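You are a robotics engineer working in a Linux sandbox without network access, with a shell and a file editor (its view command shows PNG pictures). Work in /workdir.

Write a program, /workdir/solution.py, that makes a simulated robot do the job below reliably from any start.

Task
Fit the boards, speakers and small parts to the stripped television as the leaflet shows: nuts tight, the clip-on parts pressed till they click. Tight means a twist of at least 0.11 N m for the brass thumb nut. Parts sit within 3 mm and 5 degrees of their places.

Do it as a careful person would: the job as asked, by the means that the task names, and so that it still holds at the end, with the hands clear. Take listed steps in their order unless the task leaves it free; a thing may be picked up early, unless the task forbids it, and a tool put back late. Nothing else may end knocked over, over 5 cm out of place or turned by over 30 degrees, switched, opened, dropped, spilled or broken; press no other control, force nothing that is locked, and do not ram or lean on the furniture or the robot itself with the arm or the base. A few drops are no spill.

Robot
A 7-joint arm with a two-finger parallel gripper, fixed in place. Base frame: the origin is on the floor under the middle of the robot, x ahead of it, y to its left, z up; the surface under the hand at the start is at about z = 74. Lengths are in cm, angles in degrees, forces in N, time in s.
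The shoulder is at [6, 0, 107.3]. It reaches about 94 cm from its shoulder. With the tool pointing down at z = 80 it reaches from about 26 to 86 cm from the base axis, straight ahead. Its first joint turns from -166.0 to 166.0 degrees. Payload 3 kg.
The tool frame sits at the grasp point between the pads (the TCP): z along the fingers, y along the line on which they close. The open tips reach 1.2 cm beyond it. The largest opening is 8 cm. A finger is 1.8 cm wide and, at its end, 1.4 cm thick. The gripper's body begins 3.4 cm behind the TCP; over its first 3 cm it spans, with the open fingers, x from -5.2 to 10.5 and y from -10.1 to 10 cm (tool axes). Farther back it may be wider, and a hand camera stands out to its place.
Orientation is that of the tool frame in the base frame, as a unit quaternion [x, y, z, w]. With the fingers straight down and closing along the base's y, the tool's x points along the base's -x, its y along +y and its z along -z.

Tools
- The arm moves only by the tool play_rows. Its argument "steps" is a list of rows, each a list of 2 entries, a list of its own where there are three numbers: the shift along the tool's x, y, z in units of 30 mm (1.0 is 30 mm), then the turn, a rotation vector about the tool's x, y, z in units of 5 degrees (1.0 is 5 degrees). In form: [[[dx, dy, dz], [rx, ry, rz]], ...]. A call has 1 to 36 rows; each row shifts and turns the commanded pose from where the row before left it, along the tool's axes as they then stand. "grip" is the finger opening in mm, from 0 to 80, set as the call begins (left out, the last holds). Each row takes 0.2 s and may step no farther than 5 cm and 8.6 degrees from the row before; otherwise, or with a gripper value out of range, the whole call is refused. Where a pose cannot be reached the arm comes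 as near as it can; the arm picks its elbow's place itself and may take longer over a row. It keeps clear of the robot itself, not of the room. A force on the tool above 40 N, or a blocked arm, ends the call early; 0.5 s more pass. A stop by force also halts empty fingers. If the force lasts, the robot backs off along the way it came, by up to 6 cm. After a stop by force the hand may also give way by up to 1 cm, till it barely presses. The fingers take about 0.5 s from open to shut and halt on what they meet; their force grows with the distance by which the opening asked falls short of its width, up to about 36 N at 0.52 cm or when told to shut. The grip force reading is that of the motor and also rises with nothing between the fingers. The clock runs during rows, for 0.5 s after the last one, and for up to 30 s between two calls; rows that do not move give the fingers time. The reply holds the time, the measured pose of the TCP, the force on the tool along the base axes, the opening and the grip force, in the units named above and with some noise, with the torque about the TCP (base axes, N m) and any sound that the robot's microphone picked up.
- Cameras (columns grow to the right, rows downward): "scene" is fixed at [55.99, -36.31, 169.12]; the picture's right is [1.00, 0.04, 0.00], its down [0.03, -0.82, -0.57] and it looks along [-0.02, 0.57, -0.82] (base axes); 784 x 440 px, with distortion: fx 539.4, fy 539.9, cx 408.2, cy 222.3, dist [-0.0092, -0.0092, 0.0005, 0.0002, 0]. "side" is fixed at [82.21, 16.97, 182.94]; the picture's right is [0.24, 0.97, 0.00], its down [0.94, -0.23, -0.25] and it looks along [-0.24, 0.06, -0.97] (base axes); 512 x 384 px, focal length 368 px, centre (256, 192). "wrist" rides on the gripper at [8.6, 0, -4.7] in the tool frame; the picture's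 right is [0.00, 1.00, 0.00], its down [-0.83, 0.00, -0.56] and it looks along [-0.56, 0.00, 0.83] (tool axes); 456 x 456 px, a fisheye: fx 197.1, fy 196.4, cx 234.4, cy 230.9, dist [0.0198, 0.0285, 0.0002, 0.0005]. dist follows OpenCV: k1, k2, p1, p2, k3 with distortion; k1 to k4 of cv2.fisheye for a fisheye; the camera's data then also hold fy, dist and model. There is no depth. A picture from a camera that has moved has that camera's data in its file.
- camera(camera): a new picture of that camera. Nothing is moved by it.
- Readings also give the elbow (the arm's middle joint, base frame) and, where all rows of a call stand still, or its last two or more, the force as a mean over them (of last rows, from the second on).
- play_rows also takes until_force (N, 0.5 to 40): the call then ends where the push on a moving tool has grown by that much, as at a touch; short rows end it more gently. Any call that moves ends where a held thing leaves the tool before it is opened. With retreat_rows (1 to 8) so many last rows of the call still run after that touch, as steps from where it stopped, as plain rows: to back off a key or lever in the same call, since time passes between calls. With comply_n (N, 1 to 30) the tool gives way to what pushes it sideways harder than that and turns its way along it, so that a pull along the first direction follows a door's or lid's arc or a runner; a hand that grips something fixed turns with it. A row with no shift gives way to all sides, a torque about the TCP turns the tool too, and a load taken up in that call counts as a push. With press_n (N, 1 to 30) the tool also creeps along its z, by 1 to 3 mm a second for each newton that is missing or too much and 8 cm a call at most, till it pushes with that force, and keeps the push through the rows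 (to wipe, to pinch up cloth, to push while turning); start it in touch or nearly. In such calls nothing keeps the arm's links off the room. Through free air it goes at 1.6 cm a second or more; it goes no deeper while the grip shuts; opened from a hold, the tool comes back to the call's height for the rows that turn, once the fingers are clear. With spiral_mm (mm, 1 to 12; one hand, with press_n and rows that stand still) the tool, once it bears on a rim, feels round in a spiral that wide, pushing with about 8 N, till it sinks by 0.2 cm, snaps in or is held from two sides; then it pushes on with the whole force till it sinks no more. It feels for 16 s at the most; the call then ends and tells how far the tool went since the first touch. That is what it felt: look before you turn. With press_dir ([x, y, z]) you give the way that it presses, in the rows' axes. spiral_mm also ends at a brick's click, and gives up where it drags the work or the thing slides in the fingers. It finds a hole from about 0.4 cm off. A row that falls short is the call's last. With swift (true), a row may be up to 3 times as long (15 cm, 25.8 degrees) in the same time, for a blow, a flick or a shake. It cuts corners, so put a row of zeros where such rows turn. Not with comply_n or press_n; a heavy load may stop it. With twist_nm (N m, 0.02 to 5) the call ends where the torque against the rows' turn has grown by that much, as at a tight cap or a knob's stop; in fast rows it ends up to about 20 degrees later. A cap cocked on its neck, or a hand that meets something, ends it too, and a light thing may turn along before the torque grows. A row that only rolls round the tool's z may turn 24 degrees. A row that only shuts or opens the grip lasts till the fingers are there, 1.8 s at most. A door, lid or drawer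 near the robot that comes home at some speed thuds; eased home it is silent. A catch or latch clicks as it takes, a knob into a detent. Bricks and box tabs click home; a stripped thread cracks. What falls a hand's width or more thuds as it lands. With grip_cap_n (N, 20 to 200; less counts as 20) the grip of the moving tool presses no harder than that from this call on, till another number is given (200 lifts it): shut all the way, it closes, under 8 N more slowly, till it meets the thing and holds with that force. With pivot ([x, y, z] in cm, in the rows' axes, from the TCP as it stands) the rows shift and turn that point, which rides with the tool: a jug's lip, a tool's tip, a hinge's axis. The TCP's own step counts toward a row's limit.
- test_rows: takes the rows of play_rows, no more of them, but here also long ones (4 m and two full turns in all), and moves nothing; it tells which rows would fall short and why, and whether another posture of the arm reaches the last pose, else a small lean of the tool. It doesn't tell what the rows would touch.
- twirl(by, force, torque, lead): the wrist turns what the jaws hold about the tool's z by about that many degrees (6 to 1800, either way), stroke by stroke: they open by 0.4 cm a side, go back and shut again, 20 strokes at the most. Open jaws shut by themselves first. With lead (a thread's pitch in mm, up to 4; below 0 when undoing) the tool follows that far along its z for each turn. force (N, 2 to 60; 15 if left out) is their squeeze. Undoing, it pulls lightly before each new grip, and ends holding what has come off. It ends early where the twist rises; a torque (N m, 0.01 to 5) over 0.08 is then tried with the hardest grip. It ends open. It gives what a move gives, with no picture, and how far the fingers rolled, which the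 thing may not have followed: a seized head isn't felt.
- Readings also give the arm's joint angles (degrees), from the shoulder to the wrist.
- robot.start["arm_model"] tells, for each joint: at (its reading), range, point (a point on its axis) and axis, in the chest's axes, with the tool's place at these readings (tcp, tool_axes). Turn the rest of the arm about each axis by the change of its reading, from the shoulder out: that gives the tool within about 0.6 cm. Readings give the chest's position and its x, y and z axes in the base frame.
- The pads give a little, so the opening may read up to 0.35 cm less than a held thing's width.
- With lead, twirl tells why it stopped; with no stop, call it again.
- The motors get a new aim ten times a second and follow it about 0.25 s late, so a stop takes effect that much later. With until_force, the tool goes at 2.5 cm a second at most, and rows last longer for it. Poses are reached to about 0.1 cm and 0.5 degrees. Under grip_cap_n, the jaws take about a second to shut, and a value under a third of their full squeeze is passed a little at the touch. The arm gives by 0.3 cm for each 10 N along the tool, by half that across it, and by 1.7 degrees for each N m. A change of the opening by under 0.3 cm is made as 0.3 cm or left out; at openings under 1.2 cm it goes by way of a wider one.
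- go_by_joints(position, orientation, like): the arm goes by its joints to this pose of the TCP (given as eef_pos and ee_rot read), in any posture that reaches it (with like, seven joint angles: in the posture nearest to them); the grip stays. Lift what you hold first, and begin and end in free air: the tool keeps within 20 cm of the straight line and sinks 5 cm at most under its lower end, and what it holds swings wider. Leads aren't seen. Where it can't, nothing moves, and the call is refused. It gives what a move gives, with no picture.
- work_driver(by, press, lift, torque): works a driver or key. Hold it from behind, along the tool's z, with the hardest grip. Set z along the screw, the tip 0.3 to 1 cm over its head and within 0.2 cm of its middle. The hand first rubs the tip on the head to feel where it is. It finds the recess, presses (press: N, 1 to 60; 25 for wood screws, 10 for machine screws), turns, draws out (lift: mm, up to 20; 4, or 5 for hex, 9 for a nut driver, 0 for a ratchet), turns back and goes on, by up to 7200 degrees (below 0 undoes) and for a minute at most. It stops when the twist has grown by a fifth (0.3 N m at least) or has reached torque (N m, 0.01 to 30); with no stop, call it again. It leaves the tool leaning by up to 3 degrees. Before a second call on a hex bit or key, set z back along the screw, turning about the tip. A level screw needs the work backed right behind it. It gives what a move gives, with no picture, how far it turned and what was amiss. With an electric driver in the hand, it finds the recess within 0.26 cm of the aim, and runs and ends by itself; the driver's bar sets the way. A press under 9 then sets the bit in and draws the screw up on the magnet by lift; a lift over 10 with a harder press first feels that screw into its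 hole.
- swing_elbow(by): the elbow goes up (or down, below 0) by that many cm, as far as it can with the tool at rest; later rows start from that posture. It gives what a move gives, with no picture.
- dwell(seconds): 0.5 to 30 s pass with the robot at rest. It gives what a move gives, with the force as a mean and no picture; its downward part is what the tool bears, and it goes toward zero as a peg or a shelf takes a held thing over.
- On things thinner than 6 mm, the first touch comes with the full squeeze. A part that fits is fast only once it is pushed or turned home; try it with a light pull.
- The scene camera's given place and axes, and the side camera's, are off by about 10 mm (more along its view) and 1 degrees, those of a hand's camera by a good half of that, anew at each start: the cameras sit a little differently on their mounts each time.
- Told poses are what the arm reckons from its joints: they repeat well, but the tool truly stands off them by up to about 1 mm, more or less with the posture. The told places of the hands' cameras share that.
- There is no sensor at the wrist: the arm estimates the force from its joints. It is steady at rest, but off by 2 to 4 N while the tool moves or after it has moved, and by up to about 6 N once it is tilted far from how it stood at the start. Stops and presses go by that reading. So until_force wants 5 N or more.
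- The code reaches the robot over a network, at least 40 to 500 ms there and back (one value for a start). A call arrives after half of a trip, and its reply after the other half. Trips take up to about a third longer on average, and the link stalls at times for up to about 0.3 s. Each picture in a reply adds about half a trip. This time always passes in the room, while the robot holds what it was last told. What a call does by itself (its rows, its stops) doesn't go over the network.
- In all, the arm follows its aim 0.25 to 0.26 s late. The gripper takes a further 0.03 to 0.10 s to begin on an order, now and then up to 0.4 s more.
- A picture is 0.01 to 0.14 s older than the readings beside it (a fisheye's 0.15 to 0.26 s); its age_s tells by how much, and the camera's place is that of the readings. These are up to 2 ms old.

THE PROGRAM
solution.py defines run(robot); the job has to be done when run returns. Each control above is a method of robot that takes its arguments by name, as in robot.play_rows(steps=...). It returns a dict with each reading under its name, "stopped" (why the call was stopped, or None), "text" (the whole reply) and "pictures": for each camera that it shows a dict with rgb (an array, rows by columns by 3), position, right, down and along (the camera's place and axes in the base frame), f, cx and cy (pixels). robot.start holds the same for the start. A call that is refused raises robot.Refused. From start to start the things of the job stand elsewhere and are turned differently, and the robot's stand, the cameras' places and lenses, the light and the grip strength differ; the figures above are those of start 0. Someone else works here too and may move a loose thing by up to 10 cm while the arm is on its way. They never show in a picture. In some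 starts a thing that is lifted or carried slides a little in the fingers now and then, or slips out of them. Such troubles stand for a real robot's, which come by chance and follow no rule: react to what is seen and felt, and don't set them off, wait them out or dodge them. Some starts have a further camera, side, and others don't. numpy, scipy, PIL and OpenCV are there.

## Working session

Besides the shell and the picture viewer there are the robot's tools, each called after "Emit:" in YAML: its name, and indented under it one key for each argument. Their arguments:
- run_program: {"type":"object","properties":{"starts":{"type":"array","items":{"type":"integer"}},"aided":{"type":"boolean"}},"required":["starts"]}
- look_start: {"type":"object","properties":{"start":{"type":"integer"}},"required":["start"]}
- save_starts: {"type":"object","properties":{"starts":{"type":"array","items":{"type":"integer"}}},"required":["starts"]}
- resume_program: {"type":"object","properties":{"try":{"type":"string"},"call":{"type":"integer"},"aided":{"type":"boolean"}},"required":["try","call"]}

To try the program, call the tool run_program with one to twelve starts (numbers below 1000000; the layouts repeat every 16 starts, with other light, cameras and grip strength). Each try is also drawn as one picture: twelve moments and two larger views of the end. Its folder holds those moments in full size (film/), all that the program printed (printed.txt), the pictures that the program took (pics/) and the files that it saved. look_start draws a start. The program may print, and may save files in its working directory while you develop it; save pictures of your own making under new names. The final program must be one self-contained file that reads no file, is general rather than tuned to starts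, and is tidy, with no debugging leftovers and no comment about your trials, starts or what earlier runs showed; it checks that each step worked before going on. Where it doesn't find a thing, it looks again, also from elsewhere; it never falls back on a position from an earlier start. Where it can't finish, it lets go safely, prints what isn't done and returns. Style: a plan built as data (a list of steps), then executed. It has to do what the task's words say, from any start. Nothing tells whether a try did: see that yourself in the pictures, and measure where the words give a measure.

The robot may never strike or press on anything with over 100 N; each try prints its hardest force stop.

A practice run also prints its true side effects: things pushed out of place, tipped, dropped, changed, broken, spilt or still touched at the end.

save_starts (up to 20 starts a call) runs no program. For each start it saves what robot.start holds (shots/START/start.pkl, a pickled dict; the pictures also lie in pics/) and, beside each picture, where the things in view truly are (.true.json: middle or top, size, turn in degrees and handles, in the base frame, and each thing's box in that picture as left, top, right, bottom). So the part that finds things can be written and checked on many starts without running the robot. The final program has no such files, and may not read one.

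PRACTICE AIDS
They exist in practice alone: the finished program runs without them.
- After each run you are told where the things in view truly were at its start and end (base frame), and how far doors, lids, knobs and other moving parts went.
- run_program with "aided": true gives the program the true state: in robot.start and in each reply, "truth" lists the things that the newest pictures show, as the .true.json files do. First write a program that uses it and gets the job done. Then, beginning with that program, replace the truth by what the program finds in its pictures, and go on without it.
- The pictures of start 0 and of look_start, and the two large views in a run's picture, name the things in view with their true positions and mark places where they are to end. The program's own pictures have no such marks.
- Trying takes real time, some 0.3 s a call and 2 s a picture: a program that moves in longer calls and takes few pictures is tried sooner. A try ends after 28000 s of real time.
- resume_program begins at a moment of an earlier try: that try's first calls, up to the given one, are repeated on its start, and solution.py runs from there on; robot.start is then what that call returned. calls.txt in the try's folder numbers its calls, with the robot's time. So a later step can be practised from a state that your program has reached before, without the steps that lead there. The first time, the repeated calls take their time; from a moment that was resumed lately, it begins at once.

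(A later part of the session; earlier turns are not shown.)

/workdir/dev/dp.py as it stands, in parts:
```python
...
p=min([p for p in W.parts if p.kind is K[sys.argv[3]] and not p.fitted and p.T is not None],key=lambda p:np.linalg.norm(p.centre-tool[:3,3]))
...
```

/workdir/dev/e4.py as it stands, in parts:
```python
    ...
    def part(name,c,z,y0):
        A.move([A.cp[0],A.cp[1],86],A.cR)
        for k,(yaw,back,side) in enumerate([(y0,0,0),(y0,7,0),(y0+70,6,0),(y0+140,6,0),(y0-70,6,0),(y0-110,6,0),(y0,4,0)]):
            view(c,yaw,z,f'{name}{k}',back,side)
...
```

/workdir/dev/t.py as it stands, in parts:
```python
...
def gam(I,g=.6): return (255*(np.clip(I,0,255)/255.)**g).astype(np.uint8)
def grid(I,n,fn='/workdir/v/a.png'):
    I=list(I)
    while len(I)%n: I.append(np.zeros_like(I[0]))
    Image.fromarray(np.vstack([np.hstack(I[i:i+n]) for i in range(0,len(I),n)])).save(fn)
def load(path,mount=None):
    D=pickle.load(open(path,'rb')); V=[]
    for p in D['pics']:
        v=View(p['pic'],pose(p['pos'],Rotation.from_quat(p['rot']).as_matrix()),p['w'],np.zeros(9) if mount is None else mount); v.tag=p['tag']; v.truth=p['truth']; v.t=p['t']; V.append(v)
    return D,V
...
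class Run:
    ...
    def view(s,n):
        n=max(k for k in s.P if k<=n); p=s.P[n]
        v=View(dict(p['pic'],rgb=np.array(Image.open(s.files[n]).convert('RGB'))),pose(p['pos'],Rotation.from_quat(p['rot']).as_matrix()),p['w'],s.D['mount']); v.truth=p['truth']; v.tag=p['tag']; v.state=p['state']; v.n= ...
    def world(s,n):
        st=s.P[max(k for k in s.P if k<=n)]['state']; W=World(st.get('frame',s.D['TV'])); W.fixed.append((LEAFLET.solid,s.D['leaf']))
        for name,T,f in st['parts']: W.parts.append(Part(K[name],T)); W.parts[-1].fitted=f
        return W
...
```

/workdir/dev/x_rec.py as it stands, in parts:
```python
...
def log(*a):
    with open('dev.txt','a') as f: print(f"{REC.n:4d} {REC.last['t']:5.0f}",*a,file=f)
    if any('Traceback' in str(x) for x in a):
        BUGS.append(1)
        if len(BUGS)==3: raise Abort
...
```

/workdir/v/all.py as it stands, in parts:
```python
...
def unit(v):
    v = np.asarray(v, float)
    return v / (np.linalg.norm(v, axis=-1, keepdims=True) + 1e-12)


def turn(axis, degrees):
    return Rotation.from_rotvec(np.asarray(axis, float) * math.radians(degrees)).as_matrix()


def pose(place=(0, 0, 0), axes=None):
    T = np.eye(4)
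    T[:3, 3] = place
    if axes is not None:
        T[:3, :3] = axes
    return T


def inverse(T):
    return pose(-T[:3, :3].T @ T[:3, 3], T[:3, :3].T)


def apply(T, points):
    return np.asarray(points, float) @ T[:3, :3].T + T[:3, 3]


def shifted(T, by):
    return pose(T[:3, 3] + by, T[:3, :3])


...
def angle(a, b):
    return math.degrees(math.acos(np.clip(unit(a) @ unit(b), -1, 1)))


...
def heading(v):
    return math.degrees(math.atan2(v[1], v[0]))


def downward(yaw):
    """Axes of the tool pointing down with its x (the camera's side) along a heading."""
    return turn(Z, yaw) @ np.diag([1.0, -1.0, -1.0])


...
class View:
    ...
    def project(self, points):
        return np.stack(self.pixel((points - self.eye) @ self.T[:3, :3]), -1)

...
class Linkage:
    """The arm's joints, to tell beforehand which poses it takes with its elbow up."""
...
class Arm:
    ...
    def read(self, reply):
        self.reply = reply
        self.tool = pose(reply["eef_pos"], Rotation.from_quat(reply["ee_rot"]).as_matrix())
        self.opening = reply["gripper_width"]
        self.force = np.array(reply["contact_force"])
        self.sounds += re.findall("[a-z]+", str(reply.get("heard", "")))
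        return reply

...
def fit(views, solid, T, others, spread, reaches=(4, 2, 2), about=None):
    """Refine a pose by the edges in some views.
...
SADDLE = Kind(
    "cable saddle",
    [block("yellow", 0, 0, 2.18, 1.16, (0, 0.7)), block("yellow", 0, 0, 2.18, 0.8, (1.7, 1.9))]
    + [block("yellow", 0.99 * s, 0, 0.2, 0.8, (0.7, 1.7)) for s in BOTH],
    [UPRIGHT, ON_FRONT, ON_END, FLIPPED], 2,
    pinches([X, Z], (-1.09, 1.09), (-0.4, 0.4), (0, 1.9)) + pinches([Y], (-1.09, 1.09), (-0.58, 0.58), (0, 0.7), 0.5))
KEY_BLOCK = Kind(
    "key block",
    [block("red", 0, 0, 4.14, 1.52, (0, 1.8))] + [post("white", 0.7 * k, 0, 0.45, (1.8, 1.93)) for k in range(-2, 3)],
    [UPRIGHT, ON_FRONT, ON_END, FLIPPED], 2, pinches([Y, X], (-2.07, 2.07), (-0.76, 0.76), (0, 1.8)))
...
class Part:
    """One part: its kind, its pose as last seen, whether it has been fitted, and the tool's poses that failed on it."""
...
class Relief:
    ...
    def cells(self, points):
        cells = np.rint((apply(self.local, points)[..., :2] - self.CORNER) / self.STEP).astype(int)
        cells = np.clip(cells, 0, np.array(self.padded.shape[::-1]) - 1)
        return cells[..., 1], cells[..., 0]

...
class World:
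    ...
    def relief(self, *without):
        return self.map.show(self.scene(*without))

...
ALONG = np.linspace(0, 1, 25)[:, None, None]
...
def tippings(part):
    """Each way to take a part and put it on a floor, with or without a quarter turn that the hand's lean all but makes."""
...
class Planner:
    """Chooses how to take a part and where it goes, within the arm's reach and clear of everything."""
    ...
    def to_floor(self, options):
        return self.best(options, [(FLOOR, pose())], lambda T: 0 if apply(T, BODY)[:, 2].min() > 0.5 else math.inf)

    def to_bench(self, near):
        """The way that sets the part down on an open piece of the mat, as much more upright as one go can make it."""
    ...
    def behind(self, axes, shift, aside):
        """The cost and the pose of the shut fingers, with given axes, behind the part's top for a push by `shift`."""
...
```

View /workdir/v/a.png

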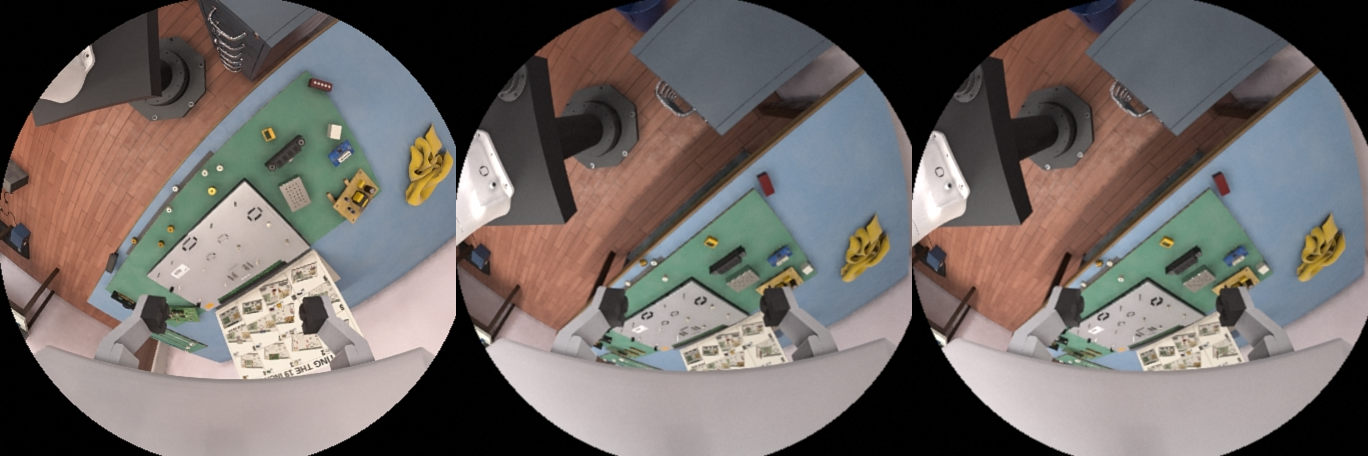

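```bash
cd /workdir/dev; export OMP_NUM_THREADS=1 OPENBLAS_NUM_THREADS=1; python - <<'E'
import pickle
D=pickle.load(open('/workdir/runs/024_start12/log.pkl','rb'))
for r in D['replies']:
    if r[0] in (516,): print(r[4])
E
python lg.py 024_start22 9 9 | cut -c1-170 | head -70; python lg.py 024_start29 17 18 | cut -c1-170 | head -70
```

```text
t: 1621.8
eef_pos: [12.56, 50.92, 81.05]
ee_rot: [0.937, -0.017, 0.297, -0.181]
contact_force: [0.3, 1.1, 0.9]
moment: [-0.13, 0.01, -0.02]
gripper_width: 2.7
finger_force: 34.1
joint angles: [115.8, 41.6, -10.8, 121.2, 102.4, -33.3, -177.2]
elbow: [-4.39, 25.0, 125.61]
out of reach, approached as far as the arm can: row 20 (row 20: the arm would meet the robot's body; short by 0.2 cm and 6.0 degrees)
joints allow a turn about the tool's z of: [0.0, -30.0]
chest position: [-0.01, 0.0, 107.3]
chest axes: [[1.0, 0.0, 0.0], [0.0, 1.0, 0.0], [0.0, 0.0, 1.0]]
# 024_start22
485 1503 == 9 socket plate 2468
491 1516 identify socket plate 1.11/0.50/1.11 t0
493 1524 pick axX o1.6 G[0 0 2.8] sl0 tilt0 c-.17 share .65 moved [.04 0 -.01]
497 1530 shut .36 for .4 [-.02 .01 -.01 -.2 -.1 .4] 33.3
498 1532 hold 1.7 .0
500 1536 hold 1.7 .0
500 1536 held .85>0.85 [-.04 -.03 .03 -.1 -.4 -.] t0
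500 1536 tv .53 [.04 .01 .03] [.15 .01 -.3]
503 1540 over [0 .02 2.05] 1.73
504 1542 down [-.01 -.01 1.64] F[-1. 0 2.] w0.36 stop 8
505 1551 spiral [-.03 0 .78] F[1. 1. 2.] w0.36 stop 10 SANK {went [-.03, -.01, -.81], }
506 1557 spiral [.11 .01 .74] F[-1. 1. 2.] w0.38 stop 10 SANK {went [.12, .01, -.02], }
509 1561 hold 1.71 .0
509 1561 held .84>0.84 [0 .02 .01 0 3.3 -.2] t3
509 1561 tv .56 [-.04 .01 .05] [.12 -.01 -.2]
512 1565 over [-.02 .04 2.02] 1.73
513 1567 down [-.02 .06 1.53] F[0 -2. 4.] w0.36 stop 8
514 1575 spiral [.01 -.08 .72] F[0 0 2.] w0.36 stop 10 SANK {went [.0, -.14, -.78], }
515 1592 spiral [-.45 -.14 .72] F[0 -1. 10.] w0.36 {went [-.44, -.07, -.01]}
518 1596 hold 1.92 .0
518 1596 held .72>0.79 [-.01 .01 -.26 0 2.7 .1] t3
518 1596 tv .52 [0 -.03 .] [.13 -.02 -.3]
521 1600 over [-.05 -.03 1.98] 1.73
522 1602 down [-.03 -.02 1.44] F[0 -1. 4.] w0.36 stop 8
523 1614 spiral [-.09 -.13 .94] F[0 1. 3.] w0.38 stop 10 SANK {went [-.07, -.15, -.47], }
524 1631 spiral [-.56 -.39 .98] F[2. -8. 8.] w0.38 {went [-.47, -.29, .04]}
525 1633 trouble the socket plate does not go into its place .38
528 1639 set down 1.48 [-.1 -1.2 2.5]
529 1640 open [.2 -.4 2.2] []
536 1654 identify socket plate .69/0.22/0.69 t37
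538 1658 identify socket plate .63/0.18/0.63 t20
540 1663 identify socket plate .62/0.20/0.62 t9
550 1684 identify socket plate .59/0.16/0.59 t19
552 1687 identify socket plate .50/0.18/0.50 t9
554 1692 identify socket plate .60/0.25/0.60 t38
574 1734 identify socket plate .81/0.26/0.81 t29
580 1747 identify socket plate -.33/0.08/-.33 t12
586 1760 identify socket plate .00/0.00/0.00 t0
592 1773 identify socket plate -.06/0.11/-.06 t23
594 1779 pick axX o1.6 G[0 0 4.] sl0 tilt29 c0.05 share .06 moved [-.02 .01 .]
594 1779 trouble the socket plate is no longer where it was 1.56
601 1793 identify socket plate .60/0.17/0.60 t17
603 1797 identify socket plate .64/0.21/0.64 t27
605 1802 identify socket plate .59/0.16/0.59 t23
615 1822 identify socket plate .39/0.11/0.39 t9
635 1864 identify socket plate .81/0.26/0.81 t9
641 1877 identify socket plate -.40/0.06/-.40 t36
647 1890 identify socket plate .08/0.00/0.08 t1
653 1902 identify socket plate -.20/0.14/-.20 t9
655 1907 pick axX o1.6 G[0 0 2.9] sl0 tilt9 c-.13 share .02 moved [.02 -.02 -.]
655 1907 trouble the socket plate is no longer where it was 1.57
662 1920 identify socket plate .55/0.15/0.55 t9
672 1942 identify socket plate .81/0.29/0.81 t28
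692 1984 identify socket plate .79/0.24/0.79 t17
698 1997 identify socket plate -.37/0.10/-.37 t18
704 2010 identify socket plate .08/0.00/0.08 t0
710 2022 identify socket plate -.07/0.11/-.07 t30
712 2028 pick axX o1.6 G[0 0 3.8] sl0 tilt28 c-.04 share .06 moved [.07 -.08 -.02]
712 2028 trouble the socket plate is no longer where it was 1.57
719 2042 identify socket plate .79/0.24/0.79 t39
729 2063 identify socket plate .69/0.17/0.69 t6
731 2068 identify socket plate .68/0.16/0.68 t4
733 2073 identify socket plate .59/0.13/0.59 t17
753 2115 identify socket plate .79/0.20/0.79 t22
755 2120 identify socket plate .62/0.17/0.62 t4
757 2127 identify socket plate .69/0.21/0.69 t28
763 2140 identify socket plate -.51/0.09/-.51 t22
769 2155 identify socket plate .08/0.00/0.08 t1
775 2167 identify socket plate -.29/0.17/-.29 t8
# 024_start29
709 2000 == 17 cable saddle 3234
715 2019 identify cable saddle 1.22/0.66/0.59 t91
718 2053 pushed [1. 3.9 -.] 0 [-.1 -.1 -.] F[-1. 0 2.] w0.0
725 2067 identify cable saddle 1.13/0.59/0.52 t100
728 2104 pushed [1. 3.9 -.] 0 [-.1 .1 .] F[-1. -1. 1.] w0.0
735 2122 identify cable saddle 1.14/0.52/0.29 t0
737 2128 pick axX o3.0 G[0 -.4 1.8] sl0 tilt0 c0.46 share .53 moved [.04 0 .]
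741 2135 shut 2.13 for 2.18 [.01 -.06 .05 .1 .2 -.2] 45.2
742 2137 hold 1.32 .0
744 2143 hold 1.32 .0
744 2143 held .45>0.45 [.01 -.01 0 .1 .6 -.] t1
744 2143 tv .54 [0 .02 -.] [.07 -.08 -.4]
747 2147 over [.07 .02 .74] .4
748 2149 down [0 -.01 .37] F[1. -2. 4.] w2.13 stop 7
749 2155 spiral [-.04 -.07 .15] F[-1. 1. 3.] w2.13 stop 10 SANK {went [-.02, -.06, .03], }
750 2158 press 12 [45.89 31.67 78.3] F[-3. -2. 12.] w2.13
751 2161 press 18 [45.87 31.66 78.19] F[-6. -1. 19.] w2.13 {'heard': 'snap'}
753 2164 open [0 .6 2.7] ['snap']
758 2173 tv .54 [.03 0 .01] [.08 -.06 -.3]
758 2173 check .37/0.57 [0 .05 .04 .6 -.1 .9] t1 ['snap']
758 2173 == 18 cable saddle 3479
764 2191 identify cable saddle 1.03/0.48/0.31 t3
764 2191 trouble there is no way to take the cable saddle 7.96
771 2219 identify cable saddle 1.04/0.51/0.07 t2
771 2219 trouble there is no way to take the cable saddle 7.96
778 2250 identify cable saddle 1.06/0.49/0.09 t3
778 2250 trouble there is no way to take the cable saddle 7.96
785 2280 identify cable saddle 1.07/0.49/0.15 t2
795 2304 identify cable saddle 1.05/0.46/0.05 t2
797 2309 identify cable saddle 1.05/0.44/0.06 t2
817 2355 identify cable saddle 1.10/0.49/0.19 t4
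823 2373 identify cable saddle -.11/0.00/0.09 t88
829 2385 identify cable saddle .28/0.09/0.14 t159
835 2400 identify cable saddle .13/0.04/0.01 t89
835 2400 trouble there is no way to take the cable saddle 7.96
842 2431 identify cable saddle 1.08/0.51/0.14 t2
852 2456 identify cable saddle 1.10/0.51/0.19 t2
872 2502 identify cable saddle 1.22/0.50/0.27 t4
878 2517 identify cable saddle .19/0.09/0.09 t149
884 2529 identify cable saddle .30/0.14/0.03 t156
890 2541 identify cable saddle .27/0.08/0.03 t101
890 2541 trouble there is no way to take the cable saddle 7.96
897 2573 identify cable saddle 1.06/0.50/0.15 t2
907 2598 identify cable saddle 1.07/0.49/0.20 t1
927 2645 identify cable saddle 1.11/0.48/0.13 t1
933 2662 identify cable saddle .27/0.15/0.01 t170
939 2677 identify cable saddle .22/0.09/0.00 t170
945 2694 identify cable saddle .16/0.07/0.03 t169
945 2694 trouble there is no way to take the cable saddle 7.96
952 2725 identify cable saddle 1.10/0.47/0.12 t1
962 2750 identify cable saddle 1.03/0.48/0.09 t3
982 2794 identify cable saddle 1.06/0.49/0.08 t1
988 2809 identify cable saddle .15/0.08/0.06 t104
995 2825 identify cable saddle .30/0.11/0.05 t157
1001 2840 identify cable saddle .33/0.13/0.04 t163
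1001 2840 trouble there is no way to take the cable saddle 7.96
1008 2871 identify cable saddle 1.12/0.51/0.08 t3
1018 2895 identify cable saddle 1.08/0.47/0.21 t4
1038 2937 identify cable saddle .17/0.13/0.14 t84
1044 2960 identify cable saddle 1.12/0.51/0.26 t3
1050 2977 identify cable saddle .28/0.13/0.08 t158
1056 2988 identify cable saddle .30/0.14/0.07 t167
1056 2988 trouble there is no way to take the cable saddle 7.96
1057 3002 FAIL there is no way to take the cable saddle
```

```bash
cd /workdir/dev; for r in 019 020 021 022 023 024; do python lg.py "${r}_*" 9 9 'down|spiral|held|over|check|trouble' | grep -v "==" | awk '/^#/{printf "\n%s: ",$2; next} {n++; $1="";$2=""; gsub(/F\[[^]]*\]/,""); gsub(/stop [0-9]+/,""); gsub(/\{went.*/,""); printf "%s |",$0}' | cut -c1-420; done | grep -v ': *$' | sed 's/  */ /g'
```

```text
020_start0: held .82>0.82 [-.02 -.02 -.05 -1.2 -.7 .1] t1 | over [.01 .06 1.94] 1.73 | down [.02 -.01 .19] w0.35 | check .54 [-.06 -.04 .01 1. .8 -.3] t1 ['snap'] |
020_start10: held .74>0.74 [-.02 .02 -.04 -.7 -.2 -.2] t1 | over [-.01 0 1.97] 1.73 | down [.06 .03 .15] w0.36 | check .60 [-.05 -.01 -.05 1.3 0 -.5] t1 ['snap'] |
020_start2: held .85>0.85 [-.02 .01 -.01 .1 .3 .1] t0 | over [.02 -.1 2.09] 1.73 | down [.04 .03 .08] w0.35 | check .55 [-.09 -.08 -.21 .5 .3 -.2] t1 ['snap'] |
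020_start3: held .19>0.64 [0 .03 .48 -1.4 -11.1 .3] t11 | over [-.02 .03 2.01] 1.73 | down [0 .05 1.73] w0.29 | spiral [-.64 -.68 1.7] w0.29 | held .67>0.67 [0 -.02 0 0 .7 -.1] t1 | over [.03 -.13 2.04] 1.73 | down [-.05 -.07 1.79] w0.29 | spiral [-.42 -.59 1.7] w0.29 SANK | held .70>0.70 [0 .01 .04 0 -.7 -.1] t1 | over [.04 -.13 2.03] 1.73 | down [.01 .01 1.67] w0.29 | spiral [-.49 .13 1.57] 
020_start4: held .73>0.73 [-.02 -.01 .04 -.9 .4 -.1] t1 | over [-.03 -.02 2.02] 1.73 | down [0 -.02 1.71] w0.34 | spiral [.07 .02 .06] w0.34 SANK | check .57 [-.08 -.02 -.01 0 .9 .] t1 ['snap'] |
020_start5: held .88>0.88 [-.03 .04 -.08 0 -.6 -.2] t1 | over [-.05 -.05 2.] 1.73 | down [-.07 .05 1.77] w0.36 | spiral [-.11 -.09 .22] w0.36 SANK | check .60 [-.06 -.01 -.01 2. .4 -.5] t2 ['snap'] |
020_start6: held .82>0.82 [-.02 0 -.03 .2 -.6 -.1] t1 | over [-.05 -.05 2.07] 1.73 | down [-.01 -.04 1.68] w0.36 | spiral [.06 .03 .08] w0.36 SANK | check .58 [0 .05 -.06 -.1 -.2 .] t0 ['snap'] |



023_start0: held .79>0.79 [.03 0 -.05 -.6 -.3 -.2] t1 | over [.04 -.01 2.06] 1.73 | down [-.02 -.02 .19] w0.34 | check .55/0.62 [-.05 .01 -.02 1.2 .6 -.4] t1 ['snap'] |
023_start1: held .83>0.83 [0 0 -.05 1. .4 -.1] t1 | over [.07 0 1.97] 1.73 | down [.07 -.01 1.74] w0.35 | spiral [-.05 -.01 .2] w0.35 SANK | check .54/0.65 [-.05 -.02 -.03 .1 .5 .1] t1 ['snap'] |
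023_start11: held .75>0.75 [-.01 .03 .09 .1 .3 .1] t0 | over [0 .11 2.04] 1.73 | down [-.02 .09 1.62] w0.35 | spiral [.11 .02 -.03] w0.35 SANK | check .57/0.68 [-.09 -.02 -.14 1.6 .3 -.3] t2 ['snap'] |
023_start13: held .73>0.73 [0 0 -.02 .3 -.6 .] t1 | over [.04 -.07 2.05] 1.73 | down [0 -.03 1.71] w0.35 | spiral [-.07 -.2 .08] w0.35 SANK | check .52/0.58 [-.05 0 0 .4 .9 -.] t1 ['snap'] |
023_start14: held .70>0.70 [-.03 -.04 .05 .1 .7 -.1] t1 | over [.03 0 2.02] 1.73 | down [.06 .07 -.03] w0.36 | check .49/0.60 [-.04 .19 .08 1.6 .9 -.3] t2 ['snap'] |
023_start15: held .59>0.69 [0 -.01 .41 -.1 -4.8 .2] t5 | over [0 -.01 2.03] 1.73 | down [.01 -.01 1.99] w0.31 | spiral [.07 -.1 1.49] w0.31 SANK | spiral [-.16 -.06 1.47] w0.31 SANK | held .74>0.74 [-.01 -.01 .07 .3 .2 .2] t0 | over [.05 .01 2.03] 1.73 | down [.05 0 1.72] w0.31 | spiral [-.05 -.26 1.38] w0.31 SANK | spiral [-.8 -.84 1.41] w0.31 | held .67>0.67 [0 .01 0 0 2. -.] t2 | over [
023_start4: held .71>0.71 [-.02 -.01 0 0 .7 -.1] t1 | over [-.07 .1 1.97] 1.73 | down [.02 .06 .02] w0.35 | check .55/0.73 [-.08 .01 -.03 0 1. .1] t1 ['snap'] |
023_start5: held .86>0.86 [0 -.01 -.06 .1 -.2 -.1] t0 | over [.04 .04 2.06] 1.73 | down [-.01 .04 .13] w0.35 | check .53/0.66 [0 .25 .28 3.6 1. -1.1] t4 ['snap'] |
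023_start7: held .74>0.74 [0 -.03 -.01 -.7 .2 -.1] t1 | over [.03 .02 2.04] 1.73 | down [.04 .01 .44] w0.34 | spiral [-.01 .01 .08] w0.34 SANK | check .60/0.74 [-.09 -.08 -.06 0 .6 -.3] t1 ['snap'] |
023_start8: held .84>0.84 [-.04 -.01 .03 -.2 -.2 -.1] t1 | over [0 0 2.06] 1.73 | down [.01 .05 1.59] w0.35 | spiral [.07 .03 -.01] w0.35 SANK | check .53/0.59 [-.04 .17 .18 1.5 1.2 -.4] t2 ['snap'] |
023_start9: held .86>0.86 [.04 .02 -.03 .3 -.2 -.4] t0 | over [-.01 .03 2.05] 1.73 | down [0 .08 .04] w0.34 | check .60/0.74 [-.09 -.03 -.13 1.2 .4 -.4] t1 ['snap'] |

024_start12: held .73>0.73 [-.02 -.01 -.01 -.1 -.2 -.1] t0 | over [-.01 .08 2.02] 1.73 | down [-.03 .02 .06] w0.36 | check .56/0.65 [-.02 .13 .11 1. .7 -.3] t1 ['snap'] |
024_start15: held .88>0.88 [-.05 .01 .03 0 -.7 -.] t1 | over [.05 -.1 2.08] 1.73 | down [.08 -.04 1.66] w0.35 | spiral [0 -.03 .07] w0.35 SANK | check .55/0.62 [-.06 -.04 -.01 .9 .4 -.4] t1 ['snap'] |
024_start16: held .85>0.85 [-.03 -.05 -.06 -1.1 -.5 -.] t2 | over [.04 .02 2.06] 1.73 | down [.04 0 .19] w0.35 | check .53/0.61 [-.01 .17 .18 1.4 .9 -.3] t2 ['snap'] |
024_start18: held .85>0.85 [-.02 -.03 .02 -.9 -.3 .1] t1 | over [-.05 .02 2.15] 1.73 | down [-.03 .04 1.61] w0.34 | spiral [.09 .09 .07] w0.34 SANK | check .45/0.56 [-.09 .11 -.02 2.4 .8 -.4] t2 ['snap'] |
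024_start19: held .82>0.82 [0 .03 .05 -.1 .3 -.1] t1 | over [-.01 -.04 1.97] 1.73 | down [.01 .01 1.67] w0.36 | spiral [.03 .06 .05] w0.36 SANK | check .53/0.69 [-.1 -.06 -.15 1.6 .3 -.3] t2 ['snap'] |
024_start22: held .85>0.85 [-.04 -.03 .03 -.1 -.4 -.] t0 | over [0 .02 2.05] 1.73 | down [-.01 -.01 1.64] w0.36 | spiral [-.03 0 .78] w0.36 SANK | spiral [.11 .01 .74] w0.38 SANK | held .84>0.84 [0 .02 .01 0 3.3 -.2] t3 | over [-.02 .04 2.02] 1.73 | down [-.02 .06 1.53] w0.36 | spiral [.01 -.08 .72] w0.36 SANK | spiral [-.45 -.14 .72] w0.36 | held .72>0.79 [-.01 .01 -.26 0 2.7 .1] t3 | ove
024_start25: held .78>0.78 [-.01 0 .05 0 -.3 .] t0 | over [.07 -.05 2.05] 1.73 | down [.07 -.02 1.65] w0.34 | spiral [.05 .09 -.03] w0.34 SANK | check .50/0.62 [-.1 .05 -.1 1. .8 -.4] t1 ['snap'] |
024_start26: held .83>0.83 [-.03 0 .04 0 -.9 -.] t1 | over [.02 .02 2.02] 1.73 | down [-.01 0 1.6] w0.35 | spiral [.12 .15 .76] w0.35 SANK | spiral [-.22 -.15 .8] w0.35 | held .80>0.80 [.01 .01 -.04 -.2 2.8 -.1] t3 | over [-.01 .01 2.09] 1.73 | down [.02 .07 .01] w0.35 | check .48/0.60 [-.04 .05 .05 1.9 .4 -.2] t2 ['snap'] |
024_start28: held .75>0.75 [-.04 -.02 .01 -1.2 .5 -.1] t1 | over [-.01 .02 2.02] 1.73 | down [.04 .06 .04] w0.32 | check .58/0.67 [-.06 .01 -.03 .6 .5 -.3] t1 ['snap'] |
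024_start29: held .88>0.88 [.02 0 -.02 .8 .4 -.1] t1 | over [-.01 .02 2.11] 1.73 | down [0 .04 .14] w0.34 | check .57/0.63 [-.05 -.02 -.02 0 .9 -.1] t1 ['snap'] |
024_start31: held .80>0.80 [.02 .02 .02 0 .8 .1] t1 | over [.03 -.04 1.97] 1.73 | down [.05 -.05 1.87] w0.35 | spiral [-.01 .12 .2] w0.35 SANK | check .60/0.67 [-.03 -.04 .06 1.9 0 -.5] t2 ['snap'] |
```

```bash
cd /workdir/dev; export OMP_NUM_THREADS=1 OPENBLAS_NUM_THREADS=1; python lg.py 024_start26 9 9 held | cut -c1-100; cat > c_q.py <<'E'
exec(open('/workdir/dev/t.py').read())
I=[]
R26=Run('024_start26'); n26=[n for n in sorted(R26.P) if R26.P[n]['tag']==9 and R26.P[n]['state']['held'] is not None]
for name,ns in (('024_start22',(500,509,518)),('024_start26',n26)):
  R=Run(name)
  for n in ns:
    v=R.view(n); W=R.world(n); st=v.state; part=W.parts[st['held']]; 
    H=R.view(ns[0]).state['in_hand']
    scene=W.scene(part)
    spread=np.array([0.1, 0.04, 0.06, 0.4, 2, 0.4]); F=[]
    for slide,swung in itertools.product((0,.2,-.2,.45,-.45),np.arange(-15,16,3)):
        T=v.tool@pose(slide*Z,turn(Y,swung))@H
        s=fit([v],part.kind.solid,T,scene,spread,(3,2),about=v.tool)
        D=inverse(v.tool)@s.T@inverse(H)
        F.append((round(s.share,2),round(s.found),round(slide,1),swung,D[:3,3].round(2),Rotation.from_matrix(D[:3,:3]).as_rotvec(degrees=True).round(1),s.T))
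    print(name,n)
    F=sorted(F,key=lambda f:-f[0])
    for f in F[:4]: print('   ',*f[:-1])
    img=cv2.resize(gam(v.rgb,.5)[140:400,194:274],None,fx=3.6,fy=3.6,interpolation=cv2.INTER_CUBIC)
    for q in v.project(apply(F[0][-1],[(0,y,z) for y in (-5.5,5.5) for z in (0,3.4)])): cv2.circle(img,(int((q[0]-194+.5)*3.6),int((q[1]-140+.5)*3.6)),2,(255,0,0),-1)
    I.append(img)
grid(I,5)
E
python c_q.py | cut -c1-170
```

```text
# 024_start26
509 1539 == 9 socket plate 2525
524 1569 held .83>0.83 [-.03 0 .04 0 -.9 -.] t1
533 1601 held .80>0.80 [.01 .01 -.04 -.2 2.8 -.1] t3
024_start22 500
    0.85 168 0 0 [-0.06 -0.03  0.05] [-0.1 -0.5 -0. ]
    0.85 163 0 3 [-0.06 -0.03  0.04] [-0.1 -0.4 -0. ]
    0.85 168 0.2 -3 [-0.08 -0.03  0.1 ] [-0.1 -0.9  0. ]
    0.85 168 0.2 0 [-0.07 -0.03  0.09] [-0.1 -0.8 -0. ]
024_start22 509
    0.86 141 0 0 [-0.05 -0.01  0.05] [-0.1  3.3 -0.2]
    0.86 136 0 3 [-0.04 -0.02  0.04] [-0.   3.4 -0.1]
    0.86 136 -0.2 3 [-0.04 -0.02  0.01] [-0.   3.7 -0.1]
    0.86 135 -0.2 6 [-0.04 -0.02  0.  ] [-0.   3.7 -0.1]
024_start22 518
    0.85 118 0 9 [-0.09 -0.02 -0.02] [-0.1  9.2  0. ]
    0.84 117 -0.2 9 [-0.08 -0.02 -0.06] [-0.1  9.5  0. ]
    0.84 115 -0.2 12 [-0.08 -0.02 -0.06] [-0.1  9.6 -0. ]
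    0.82 111 0 12 [-0.1  -0.02  0.05] [-0.1 10.7  0. ]
024_start26 524
    0.83 178 0 0 [-0.1  -0.    0.04] [-0.  -0.7 -0. ]
    0.83 183 0.2 -3 [-0.03 -0.    0.09] [ 0.  -1.3 -0. ]
    0.83 161 0.2 3 [-0.12  0.02  0.23] [-0.1  1.6 -0.2]
    0.83 168 0.5 -3 [-0.13  0.02  0.28] [-0.   1.1 -0.2]
024_start26 533
    0.8 147 0 -3 [-0.02  0.01 -0.01] [-0.1  2.  -0. ]
    0.8 147 0 0 [-0.02  0.01 -0.01] [-0.2  2.1 -0.1]
    0.8 144 0 3 [-0.02  0.01 -0.03] [-0.2  2.4 -0.1]
    0.8 148 0.2 -3 [-0.03  0.01  0.02] [-0.1  1.9 -0.1]
```

View /workdir/v/a.png

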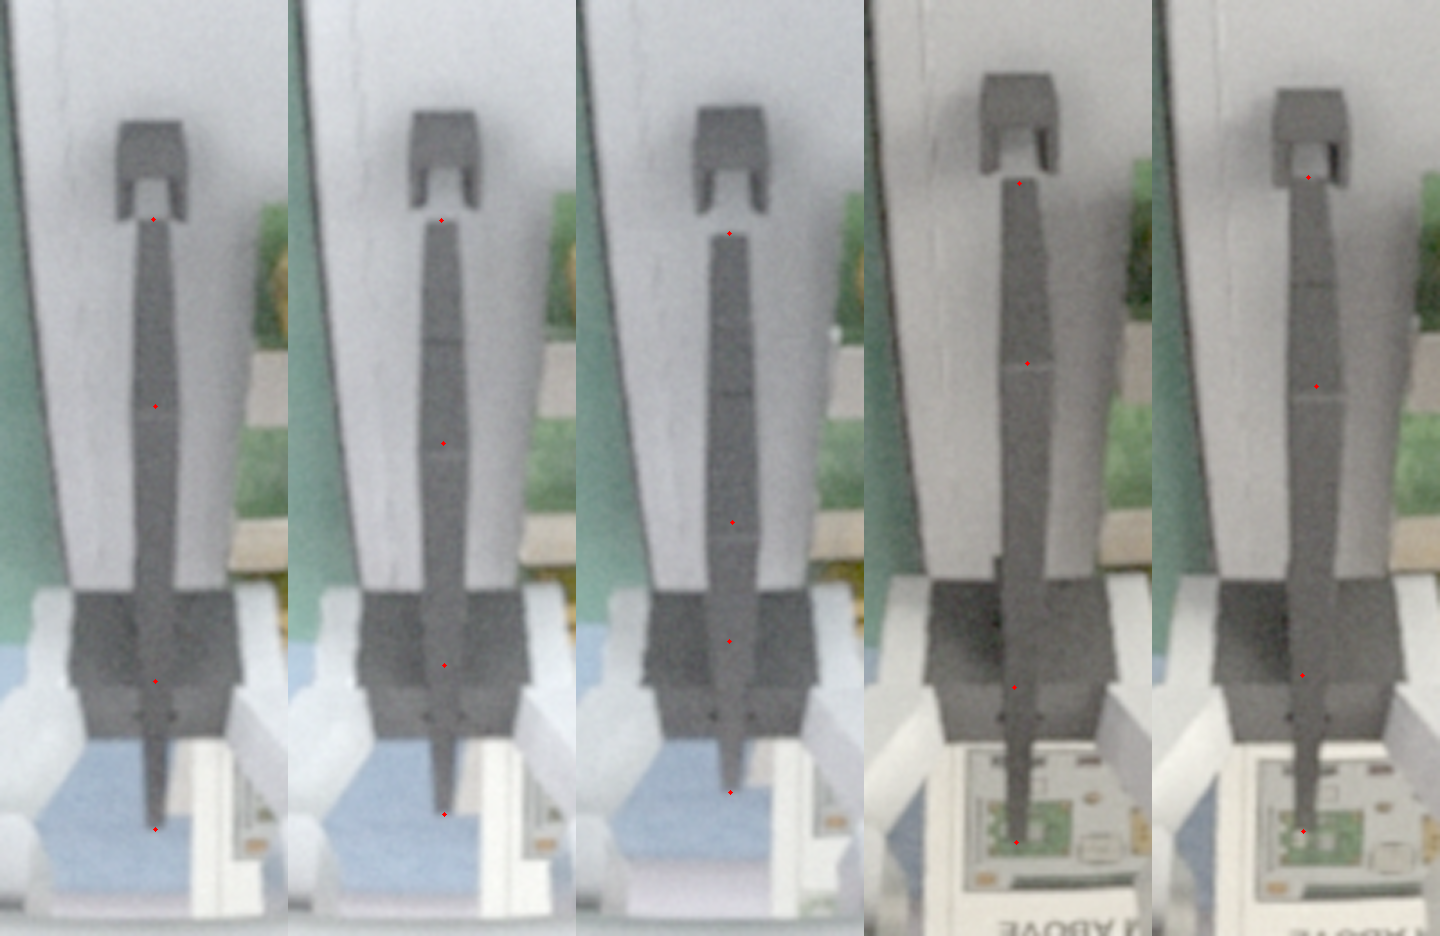

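```bash
cd /workdir/dev; export OMP_NUM_THREADS=1 OPENBLAS_NUM_THREADS=1; cat dp.py c_d.py pv.py; cat > c_q.py <<'E'
exec(open('/workdir/dev/t.py').read())
R=Run('024_start29')
for n in (100,716,726,736,760,771):
    W=R.world(n); print(n,[(p.kind.name[:6],apply(inverse(W.frame),p.centre).round(1),round(angle(p.T[:3,2],Z))) for p in W.parts if not p.fitted and p.T is not None and p.kind in (SADDLE,KEY_BLOCK)])
L=inverse(W.frame)@R.D['leaf']; print(apply(L,[(-20.9,-15.3,0),(20.9,-15.3,0),(20.9,15.3,0)]), apply(inverse(W.frame),(6,0,107)))
grid([gam(R.view(n).rgb,.8) for n in (711,715,735,760,762,764)],3)
E
python c_q.py
```

```text
"dp.py run call kind : why no way"
exec(open('/workdir/dev/t.py').read())
np.set_printoptions(precision=2,suppress=True)
R=Run(sys.argv[1]); W=R.world(int(sys.argv[2])); L=Linkage(pickle.load(open(f"/workdir/shots/{int(sys.argv[1].split('start')[1])%16}/start.pkl",'rb')))
tool=R.view(int(sys.argv[2])).tool
p=min([p for p in W.parts if p.kind is K[sys.argv[3]] and not p.fitted and p.T is not None],key=lambda p:np.linalg.norm(p.centre-tool[:3,3]))
print('at',apply(inverse(W.frame),p.centre),'r',np.linalg.norm((p.centre-L.shoulder)[:2]).round(),'axes',(W.frame[:3,:3].T@p.T[:3,:3]).T.ravel(), 'outward',round(heading(p.centre-L.shoulder)-heading(W.frame[:3,0])))
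P=Planner(W,L,p); rows=collections.defaultdict(list)
for T,pinch,axes,lean in approaches(p):
    A=T@pose(pinch.mid,axes); s=P.rough_strain(A)
    if s<9:
        scene=[(solid,inverse(T)@Q) for solid,Q in P.scene+[(p.kind.solid,T)]]; g=settle_fingers(pinch,axes,scene)
        rows[('XYZ'[pinch.axis.argmax()],round(pinch.width,1),round(heading(A[:3,1])))].append(f"{lean}:"+('fing' if not g else 'body' if P.relief.clearance(apply(T@g.G,BODY))<.3 else f"{g.cost:.1f}+{P.strain(T@g.G):.1f}"))
for k,v in list(rows.items())[:12]: print(k,*v)
exec(open('/workdir/dev/t.py').read())
np.set_printoptions(precision=2,suppress=True)
for run,n,kind in (('020_start0',728,SADDLE),('020_start5',762,SADDLE),('020_start5',545,SUPPLY_BOARD)):
    R=Run(run); W=R.world(n); L=Linkage(pickle.load(open(f"/workdir/shots/{int(run.split('start')[1])%16}/start.pkl",'rb'))); tool=R.view(n).tool
    p=min([p for p in W.parts if p.kind is kind and not p.fitted and p.T is not None],key=lambda p:np.linalg.norm(p.centre-tool[:3,3]))
    P=Planner(W,L,p); t=time.time(); w=P.to_bench(W.frame[:3,3]); print(run,kind.name,w and (w.cost,w.grip.G[:3,3],angle((w.start@w.grip.G)[:3,2],-Z)),round(time.time()-t))
    d=P.to_push(); print('  drag',d and (W.frame[:3,:3].T@d[1],angle(d[0][:3,2],-Z),P.strain(d[0])),round(time.time()-t))
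    if d: p.T=shifted(p.T,d[1]); w=Planner(W,L,p).to_bench(W.frame[:3,3]); print('  then',w and (w.cost,angle((w.start@w.grip.G)[:3,2],-Z)))
"pv.py run n n n ... : whole pictures"
exec(open('/workdir/dev/t.py').read())
ims=[]; run=None
for a in sys.argv[1:]:
    if '_' in a: run=Run(a); continue
    im=run.view(int(a)).rgb.copy(); cv2.putText(im,a,(5,20),0,.6,(255,255,0),2); ims.append(im)
k=3 if len(ims)!=4 else 2
while len(ims)%k: ims.append(ims[0]*0)
Image.fromarray(np.vstack([np.hstack(ims[i:i+k]) for i in range(0,len(ims),k)])).save('/workdir/v/a.png')
100 [('key bl', array([-23.7,  11.7,  -0.6]), 0), ('cable ', array([23.4,  9.9, -1. ]), 91), ('cable ', array([-44.7, -19.7,  -1.2]), 79)]
716 [('key bl', array([-23.9,  11.7,  -0.6]), 1), ('cable ', array([23.2, 10.1, -1. ]), 91), ('cable ', array([-44.7, -19.9,  -1.2]), 79)]
726 [('key bl', array([-23.9,  11.7,  -0.6]), 1), ('cable ', array([24.3, 13.9, -1. ]), 91), ('cable ', array([-44.7, -19.9,  -1.2]), 79)]
736 [('key bl', array([-23.9,  11.7,  -0.6]), 1), ('cable ', array([24.3, 16.4, -1. ]), 100), ('cable ', array([-44.7, -19.9,  -1.2]), 79)]
760 [('key bl', array([-23.9,  11.6,  -0.6]), 1), ('cable ', array([24.3, 16.4, -1. ]), 100)]
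771 [('key bl', array([-23.9,  11.6,  -0.6]), 1), ('cable ', array([22.3, 15. , -1.6]), 3)]
[[-22.021  19.717  -1.89 ]
 [ 19.3    13.407  -1.89 ]
 [ 21.589  28.395  24.69 ]] [-12.553 -56.081  30.54 ]
```

View /workdir/v/a.png

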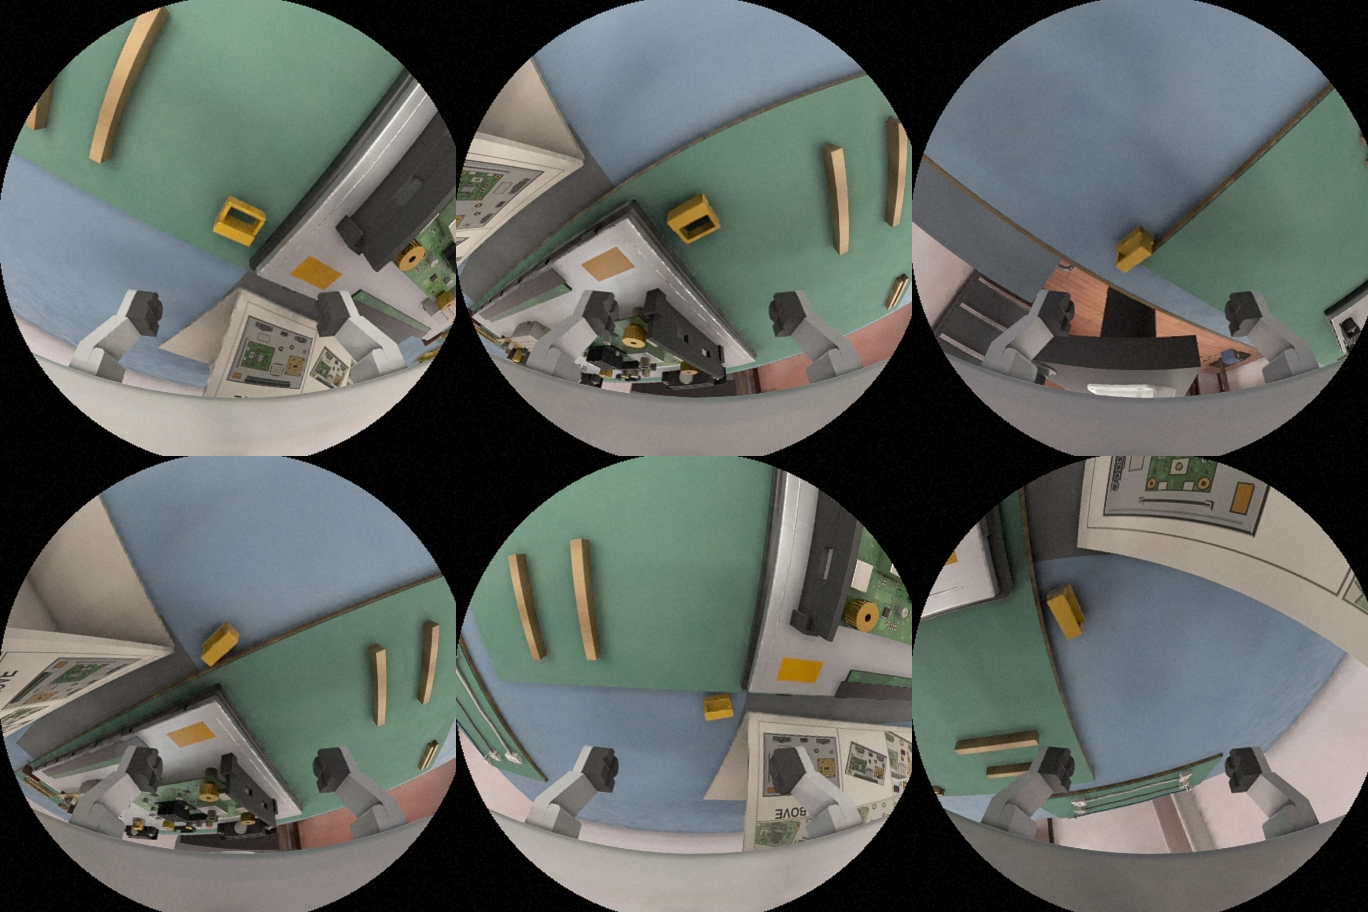

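```bash
cd /workdir/dev; export OMP_NUM_THREADS=1 OPENBLAS_NUM_THREADS=1; python lg.py 023_start13 17 19 'pick|push|topp|trouble|identify|set down' | cut -c1-150; python dp.py 024_start29 717 'cable saddle' | cut -c1-200; cat > c_q.py <<'E'
exec(open('/workdir/dev/t.py').read())
np.set_printoptions(precision=2,suppress=True)
import json
R=Run('024_start29'); L=Linkage(pickle.load(open("/workdir/shots/13/start.pkl",'rb')))
W=R.world(716); p=[p for p in W.parts if p.kind is SADDLE][0]
R2=Run('024_start29'); p.T=R2.world(721).parts[W.parts.index(p)].T; p.T=shifted(p.T,-W.frame[:3,:3]@np.array([1,3.9,0])); print(apply(inverse(W.frame),p.centre),W.frame[:3,:3].T@p.T[:3,:3])
P=Planner(W,L,p); part,relief,shoulder=p,P.relief,L.shoulder
skin, outward = apply(part.T, part.kind.skin), heading(part.centre - shoulder)
tools = [turn(turn(Z, outward) @ Y, -lean) @ downward(outward + roll) for lean in (0, 15, 28, 36, 43) for roll in range(90, 361, 30)]
for yaw in range(0,360,30):
  for far in (4,7):
    shift=W.frame[:3,:3]@turn(Z,yaw)@X*far
    swept = skin + 0.8 * unit(shift) + ALONG * shift
    ok=(relief.heights[relief.cells(swept)] < swept[..., 2] + 0.3).all()
    c=min(P.behind(a,shift,s)[0] for a in tools for s in (0,-.8,.8)) if ok else None
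    w=ok and P.to_floor(tippings(Part(part.kind, shifted(part.T, shift))))
    print(yaw,far,ok,c,w and round(w.cost,2))
E
python c_q.py
```

```text
# 023_start13
729 2004 == 17 cable saddle 3337
735 2020 identify cable saddle 1.17/0.53/0.32 t1
737 2026 pick axX o3.4 G[0 .3 1.8] sl0 tilt1 c0.22 share .53 moved [.01 -.01 .02]
757 2064 == 18 cable saddle 3427
763 2078 identify cable saddle 1.16/0.61/0.45 t90
766 2114 pushed [-1. -3.9 .] 0 [0 0 -.] F[0 1. 1.] w0.0
773 2129 identify cable saddle 1.22/0.64/0.61 t100
775 2136 pick axZ o2.7 G[0 1.3 1.] sl90 tilt10 c4.17 share .64 moved [-.01 .02 .01]
783 2159 set down -.01 [-.8 -1.2 1.1]
791 2172 identify cable saddle 1.24/0.65/0.58 t90
793 2180 pick axX o3.0 G[0 1.1 1.7] sl40 tilt50 c1.94 share .62 moved [-.01 .01 .01]
800 2198 set down .05 [.1 .9 1.2]
808 2213 identify cable saddle 1.06/0.48/0.28 t1
810 2218 pick axX o3.0 G[0 -.2 1.8] sl0 tilt1 c0.17 share .54 moved [-.01 0 .04]
834 2269 == 19 key block 3729
840 2282 identify key block 1.27/0.52/0.24 t1
842 2288 pick axY o2.7 G[-.7 0 2.1] sl0 tilt1 c0.18 share .70 moved [.01 -.03 .03]
at [23.24 10.1  -0.96] r 75.0 axes [ 1.    0.01  0.01 -0.01 -0.02  1.    0.01 -1.   -0.02] outward 62
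('X', np.float64(2.2), 135) 0:fing 12:fing -12:fing -22:fing -28:fing -33:fing -38:fing 0:fing 12:fing -12:fing -22:fing -28:fing -33:fing -38:fing
('Z', np.float64(1.9), 45) 0:body 12:body -12:body 22:0.6+0.6 -22:body -28:body -33:body 0:body 12:body -12:body 22:0.6+0.6 -22:body -28:body -33:body
('Z', np.float64(1.9), -135) 0:body 12:body -12:body 22:body -22:body 33:body 41:body 46:fing 50:fing 0:body 12:body -12:body 22:body -22:body 33:body 41:body 46:fing 50:fing
[23.3  10.   -0.99] [[ 1.   -0.    0.07]
 [ 0.07 -0.01 -1.  ]
 [ 0.01  1.   -0.01]]
0 4 True inf 3.07
0 7 False None False
30 4 True inf None
30 7 True inf 1.93
60 4 True inf 2.03
60 7 True inf 5.14
90 4 True 0.9313637828774655 2.24
90 7 True inf None
120 4 False None False
120 7 False None False
150 4 False None False
150 7 False None False
180 4 False None False
180 7 False None False
210 4 False None False
210 7 False None False
240 4 False None False
240 7 False None False
270 4 True inf 3.07
270 7 True inf 3.07
300 4 True inf 3.07
300 7 True inf 3.07
330 4 True inf 3.07
330 7 True inf 3.07
```

```bash
cd /workdir/dev; export OMP_NUM_THREADS=1 OPENBLAS_NUM_THREADS=1; cat > c_q.py <<'E'
exec(open('/workdir/dev/t.py').read())
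np.set_printoptions(precision=2,suppress=True)
R=Run('024_start29'); L=Linkage(pickle.load(open("/workdir/shots/13/start.pkl",'rb')))
for bare in (0,1):
  W=R.world(716); p=[p for p in W.parts if p.kind is SADDLE][0]
  p.T=R.world(721).parts[W.parts.index(p)].T; p.T=shifted(p.T,-W.frame[:3,:3]@np.array([1,3.9,0]))
  if bare: W.parts=[q for q in W.parts if not q.fitted]
  P=Planner(W,L,p); outward = heading(p.centre - L.shoulder); t=time.time()
  w=P.to_bench(W.frame[:3,3]); print('bare',bare,'to_bench',w and w.cost)
  for yaw in (255,270,300,330):
    shift=W.frame[:3,:3]@turn(Z,yaw)@X*4; F=[]
    for lean,aside in [(0,0)]+list(itertools.product((12,24,36),range(-90,91,45))):
        for roll in range(90,361,15):
            a=turn(turn(Z,outward+aside)@Y,-lean)@downward(outward+roll)
            for s in (0,-.8,.8):
                c=P.behind(a,shift,s)[0]
                if c<9: F.append((round(c,1),lean,aside,roll,s))
    print(yaw,len(F),sorted(F)[:8],round(time.time()-t))
  for tw in (-20,-10,-4,4,10,20):
    m=pose(p.centre); q=Part(p.kind,m@pose(axes=turn(Z,tw))@inverse(m)@p.T); W.parts[W.parts.index(p)]=q
    w=Planner(W,L,q).to_floor(tippings(q)); print('twist',tw,w and round(w.cost,2)); W.parts[W.parts.index(q)]=p
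E
python c_q.py
```

```text
bare 0 to_bench None
255 59 [(np.float64(0.8), 12, 90, 225, 0), (np.float64(0.9), 24, 90, 210, 0), (np.float64(1.0), 12, 90, 240, 0), (np.float64(1.0), 24, 90, 195, 0), (np.float64(1.2), 12, 45, 210, 0), (np.float64(1.2), 24, 90, 225, 0), (np.float64(1.5), 12, 90, 255, 0), (np.float64(1.5), 24, 90, 240, 0)] 7
270 63 [(np.float64(0.4), 12, 90, 210, 0), (np.float64(0.6), 12, 90, 225, 0), (np.float64(0.7), 24, 90, 210, 0), (np.float64(0.8), 12, 90, 240, 0), (np.float64(0.9), 24, 90, 225, 0), (np.float64(1.0), 12, 45, 210, 0), (np.float64(1.1), 12, 90, 210, 0.8), (np.float64(1.1), 24, 90, 240, 0)] 11
300 12 [(np.float64(1.1), 12, 90, 240, 0.8), (np.float64(1.3), 12, 90, 225, 0.8), (np.float64(1.5), 24, 90, 240, 0.8), (np.float64(1.6), 24, 90, 225, 0.8), (np.float64(1.7), 12, 90, 255, 0.8), (np.float64(1.9), 24, 90, 255, 0.8), (np.float64(2.2), 36, 90, 120, 0), (np.float64(2.3), 24, 90, 210, 0.8)] 14
330 0 [] 17
twist -20 3.49
twist -10 3.49
twist -4 3.49
twist 4 None
twist 10 None
twist 20 None
bare 1 to_bench None
255 108 [(np.float64(0.7), 12, 45, 210, 0), (np.float64(0.8), 12, 90, 225, 0), (np.float64(0.9), 24, 90, 210, 0), (np.float64(1.0), 12, 45, 225, 0), (np.float64(1.0), 12, 90, 240, 0), (np.float64(1.0), 24, 90, 195, 0), (np.float64(1.2), 12, 0, 225, 0), (np.float64(1.2), 12, 45, 240, 0)] 6
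270 108 [(np.float64(0.3), 12, 0, 210, 0), (np.float64(0.4), 12, 90, 210, 0), (np.float64(0.5), 12, 45, 210, 0), (np.float64(0.6), 12, 90, 225, 0), (np.float64(0.7), 12, 45, 225, 0), (np.float64(0.7), 24, 90, 210, 0), (np.float64(0.8), 12, 0, 225, 0), (np.float64(0.8), 12, 90, 240, 0)] 10
300 25 [(np.float64(1.1), 12, 90, 240, 0.8), (np.float64(1.3), 12, 45, 240, 0.8), (np.float64(1.3), 12, 90, 225, 0.8), (np.float64(1.5), 12, 45, 225, 0.8), (np.float64(1.5), 12, 45, 255, 0.8), (np.float64(1.5), 24, 90, 240, 0.8), (np.float64(1.6), 24, 45, 240, 0), (np.float64(1.6), 24, 90, 225, 0.8)] 13
330 0 [] 16
twist -20 3.07
twist -10 3.49
twist -4 3.49
twist 4 None
twist 10 None
twist 20 None
```

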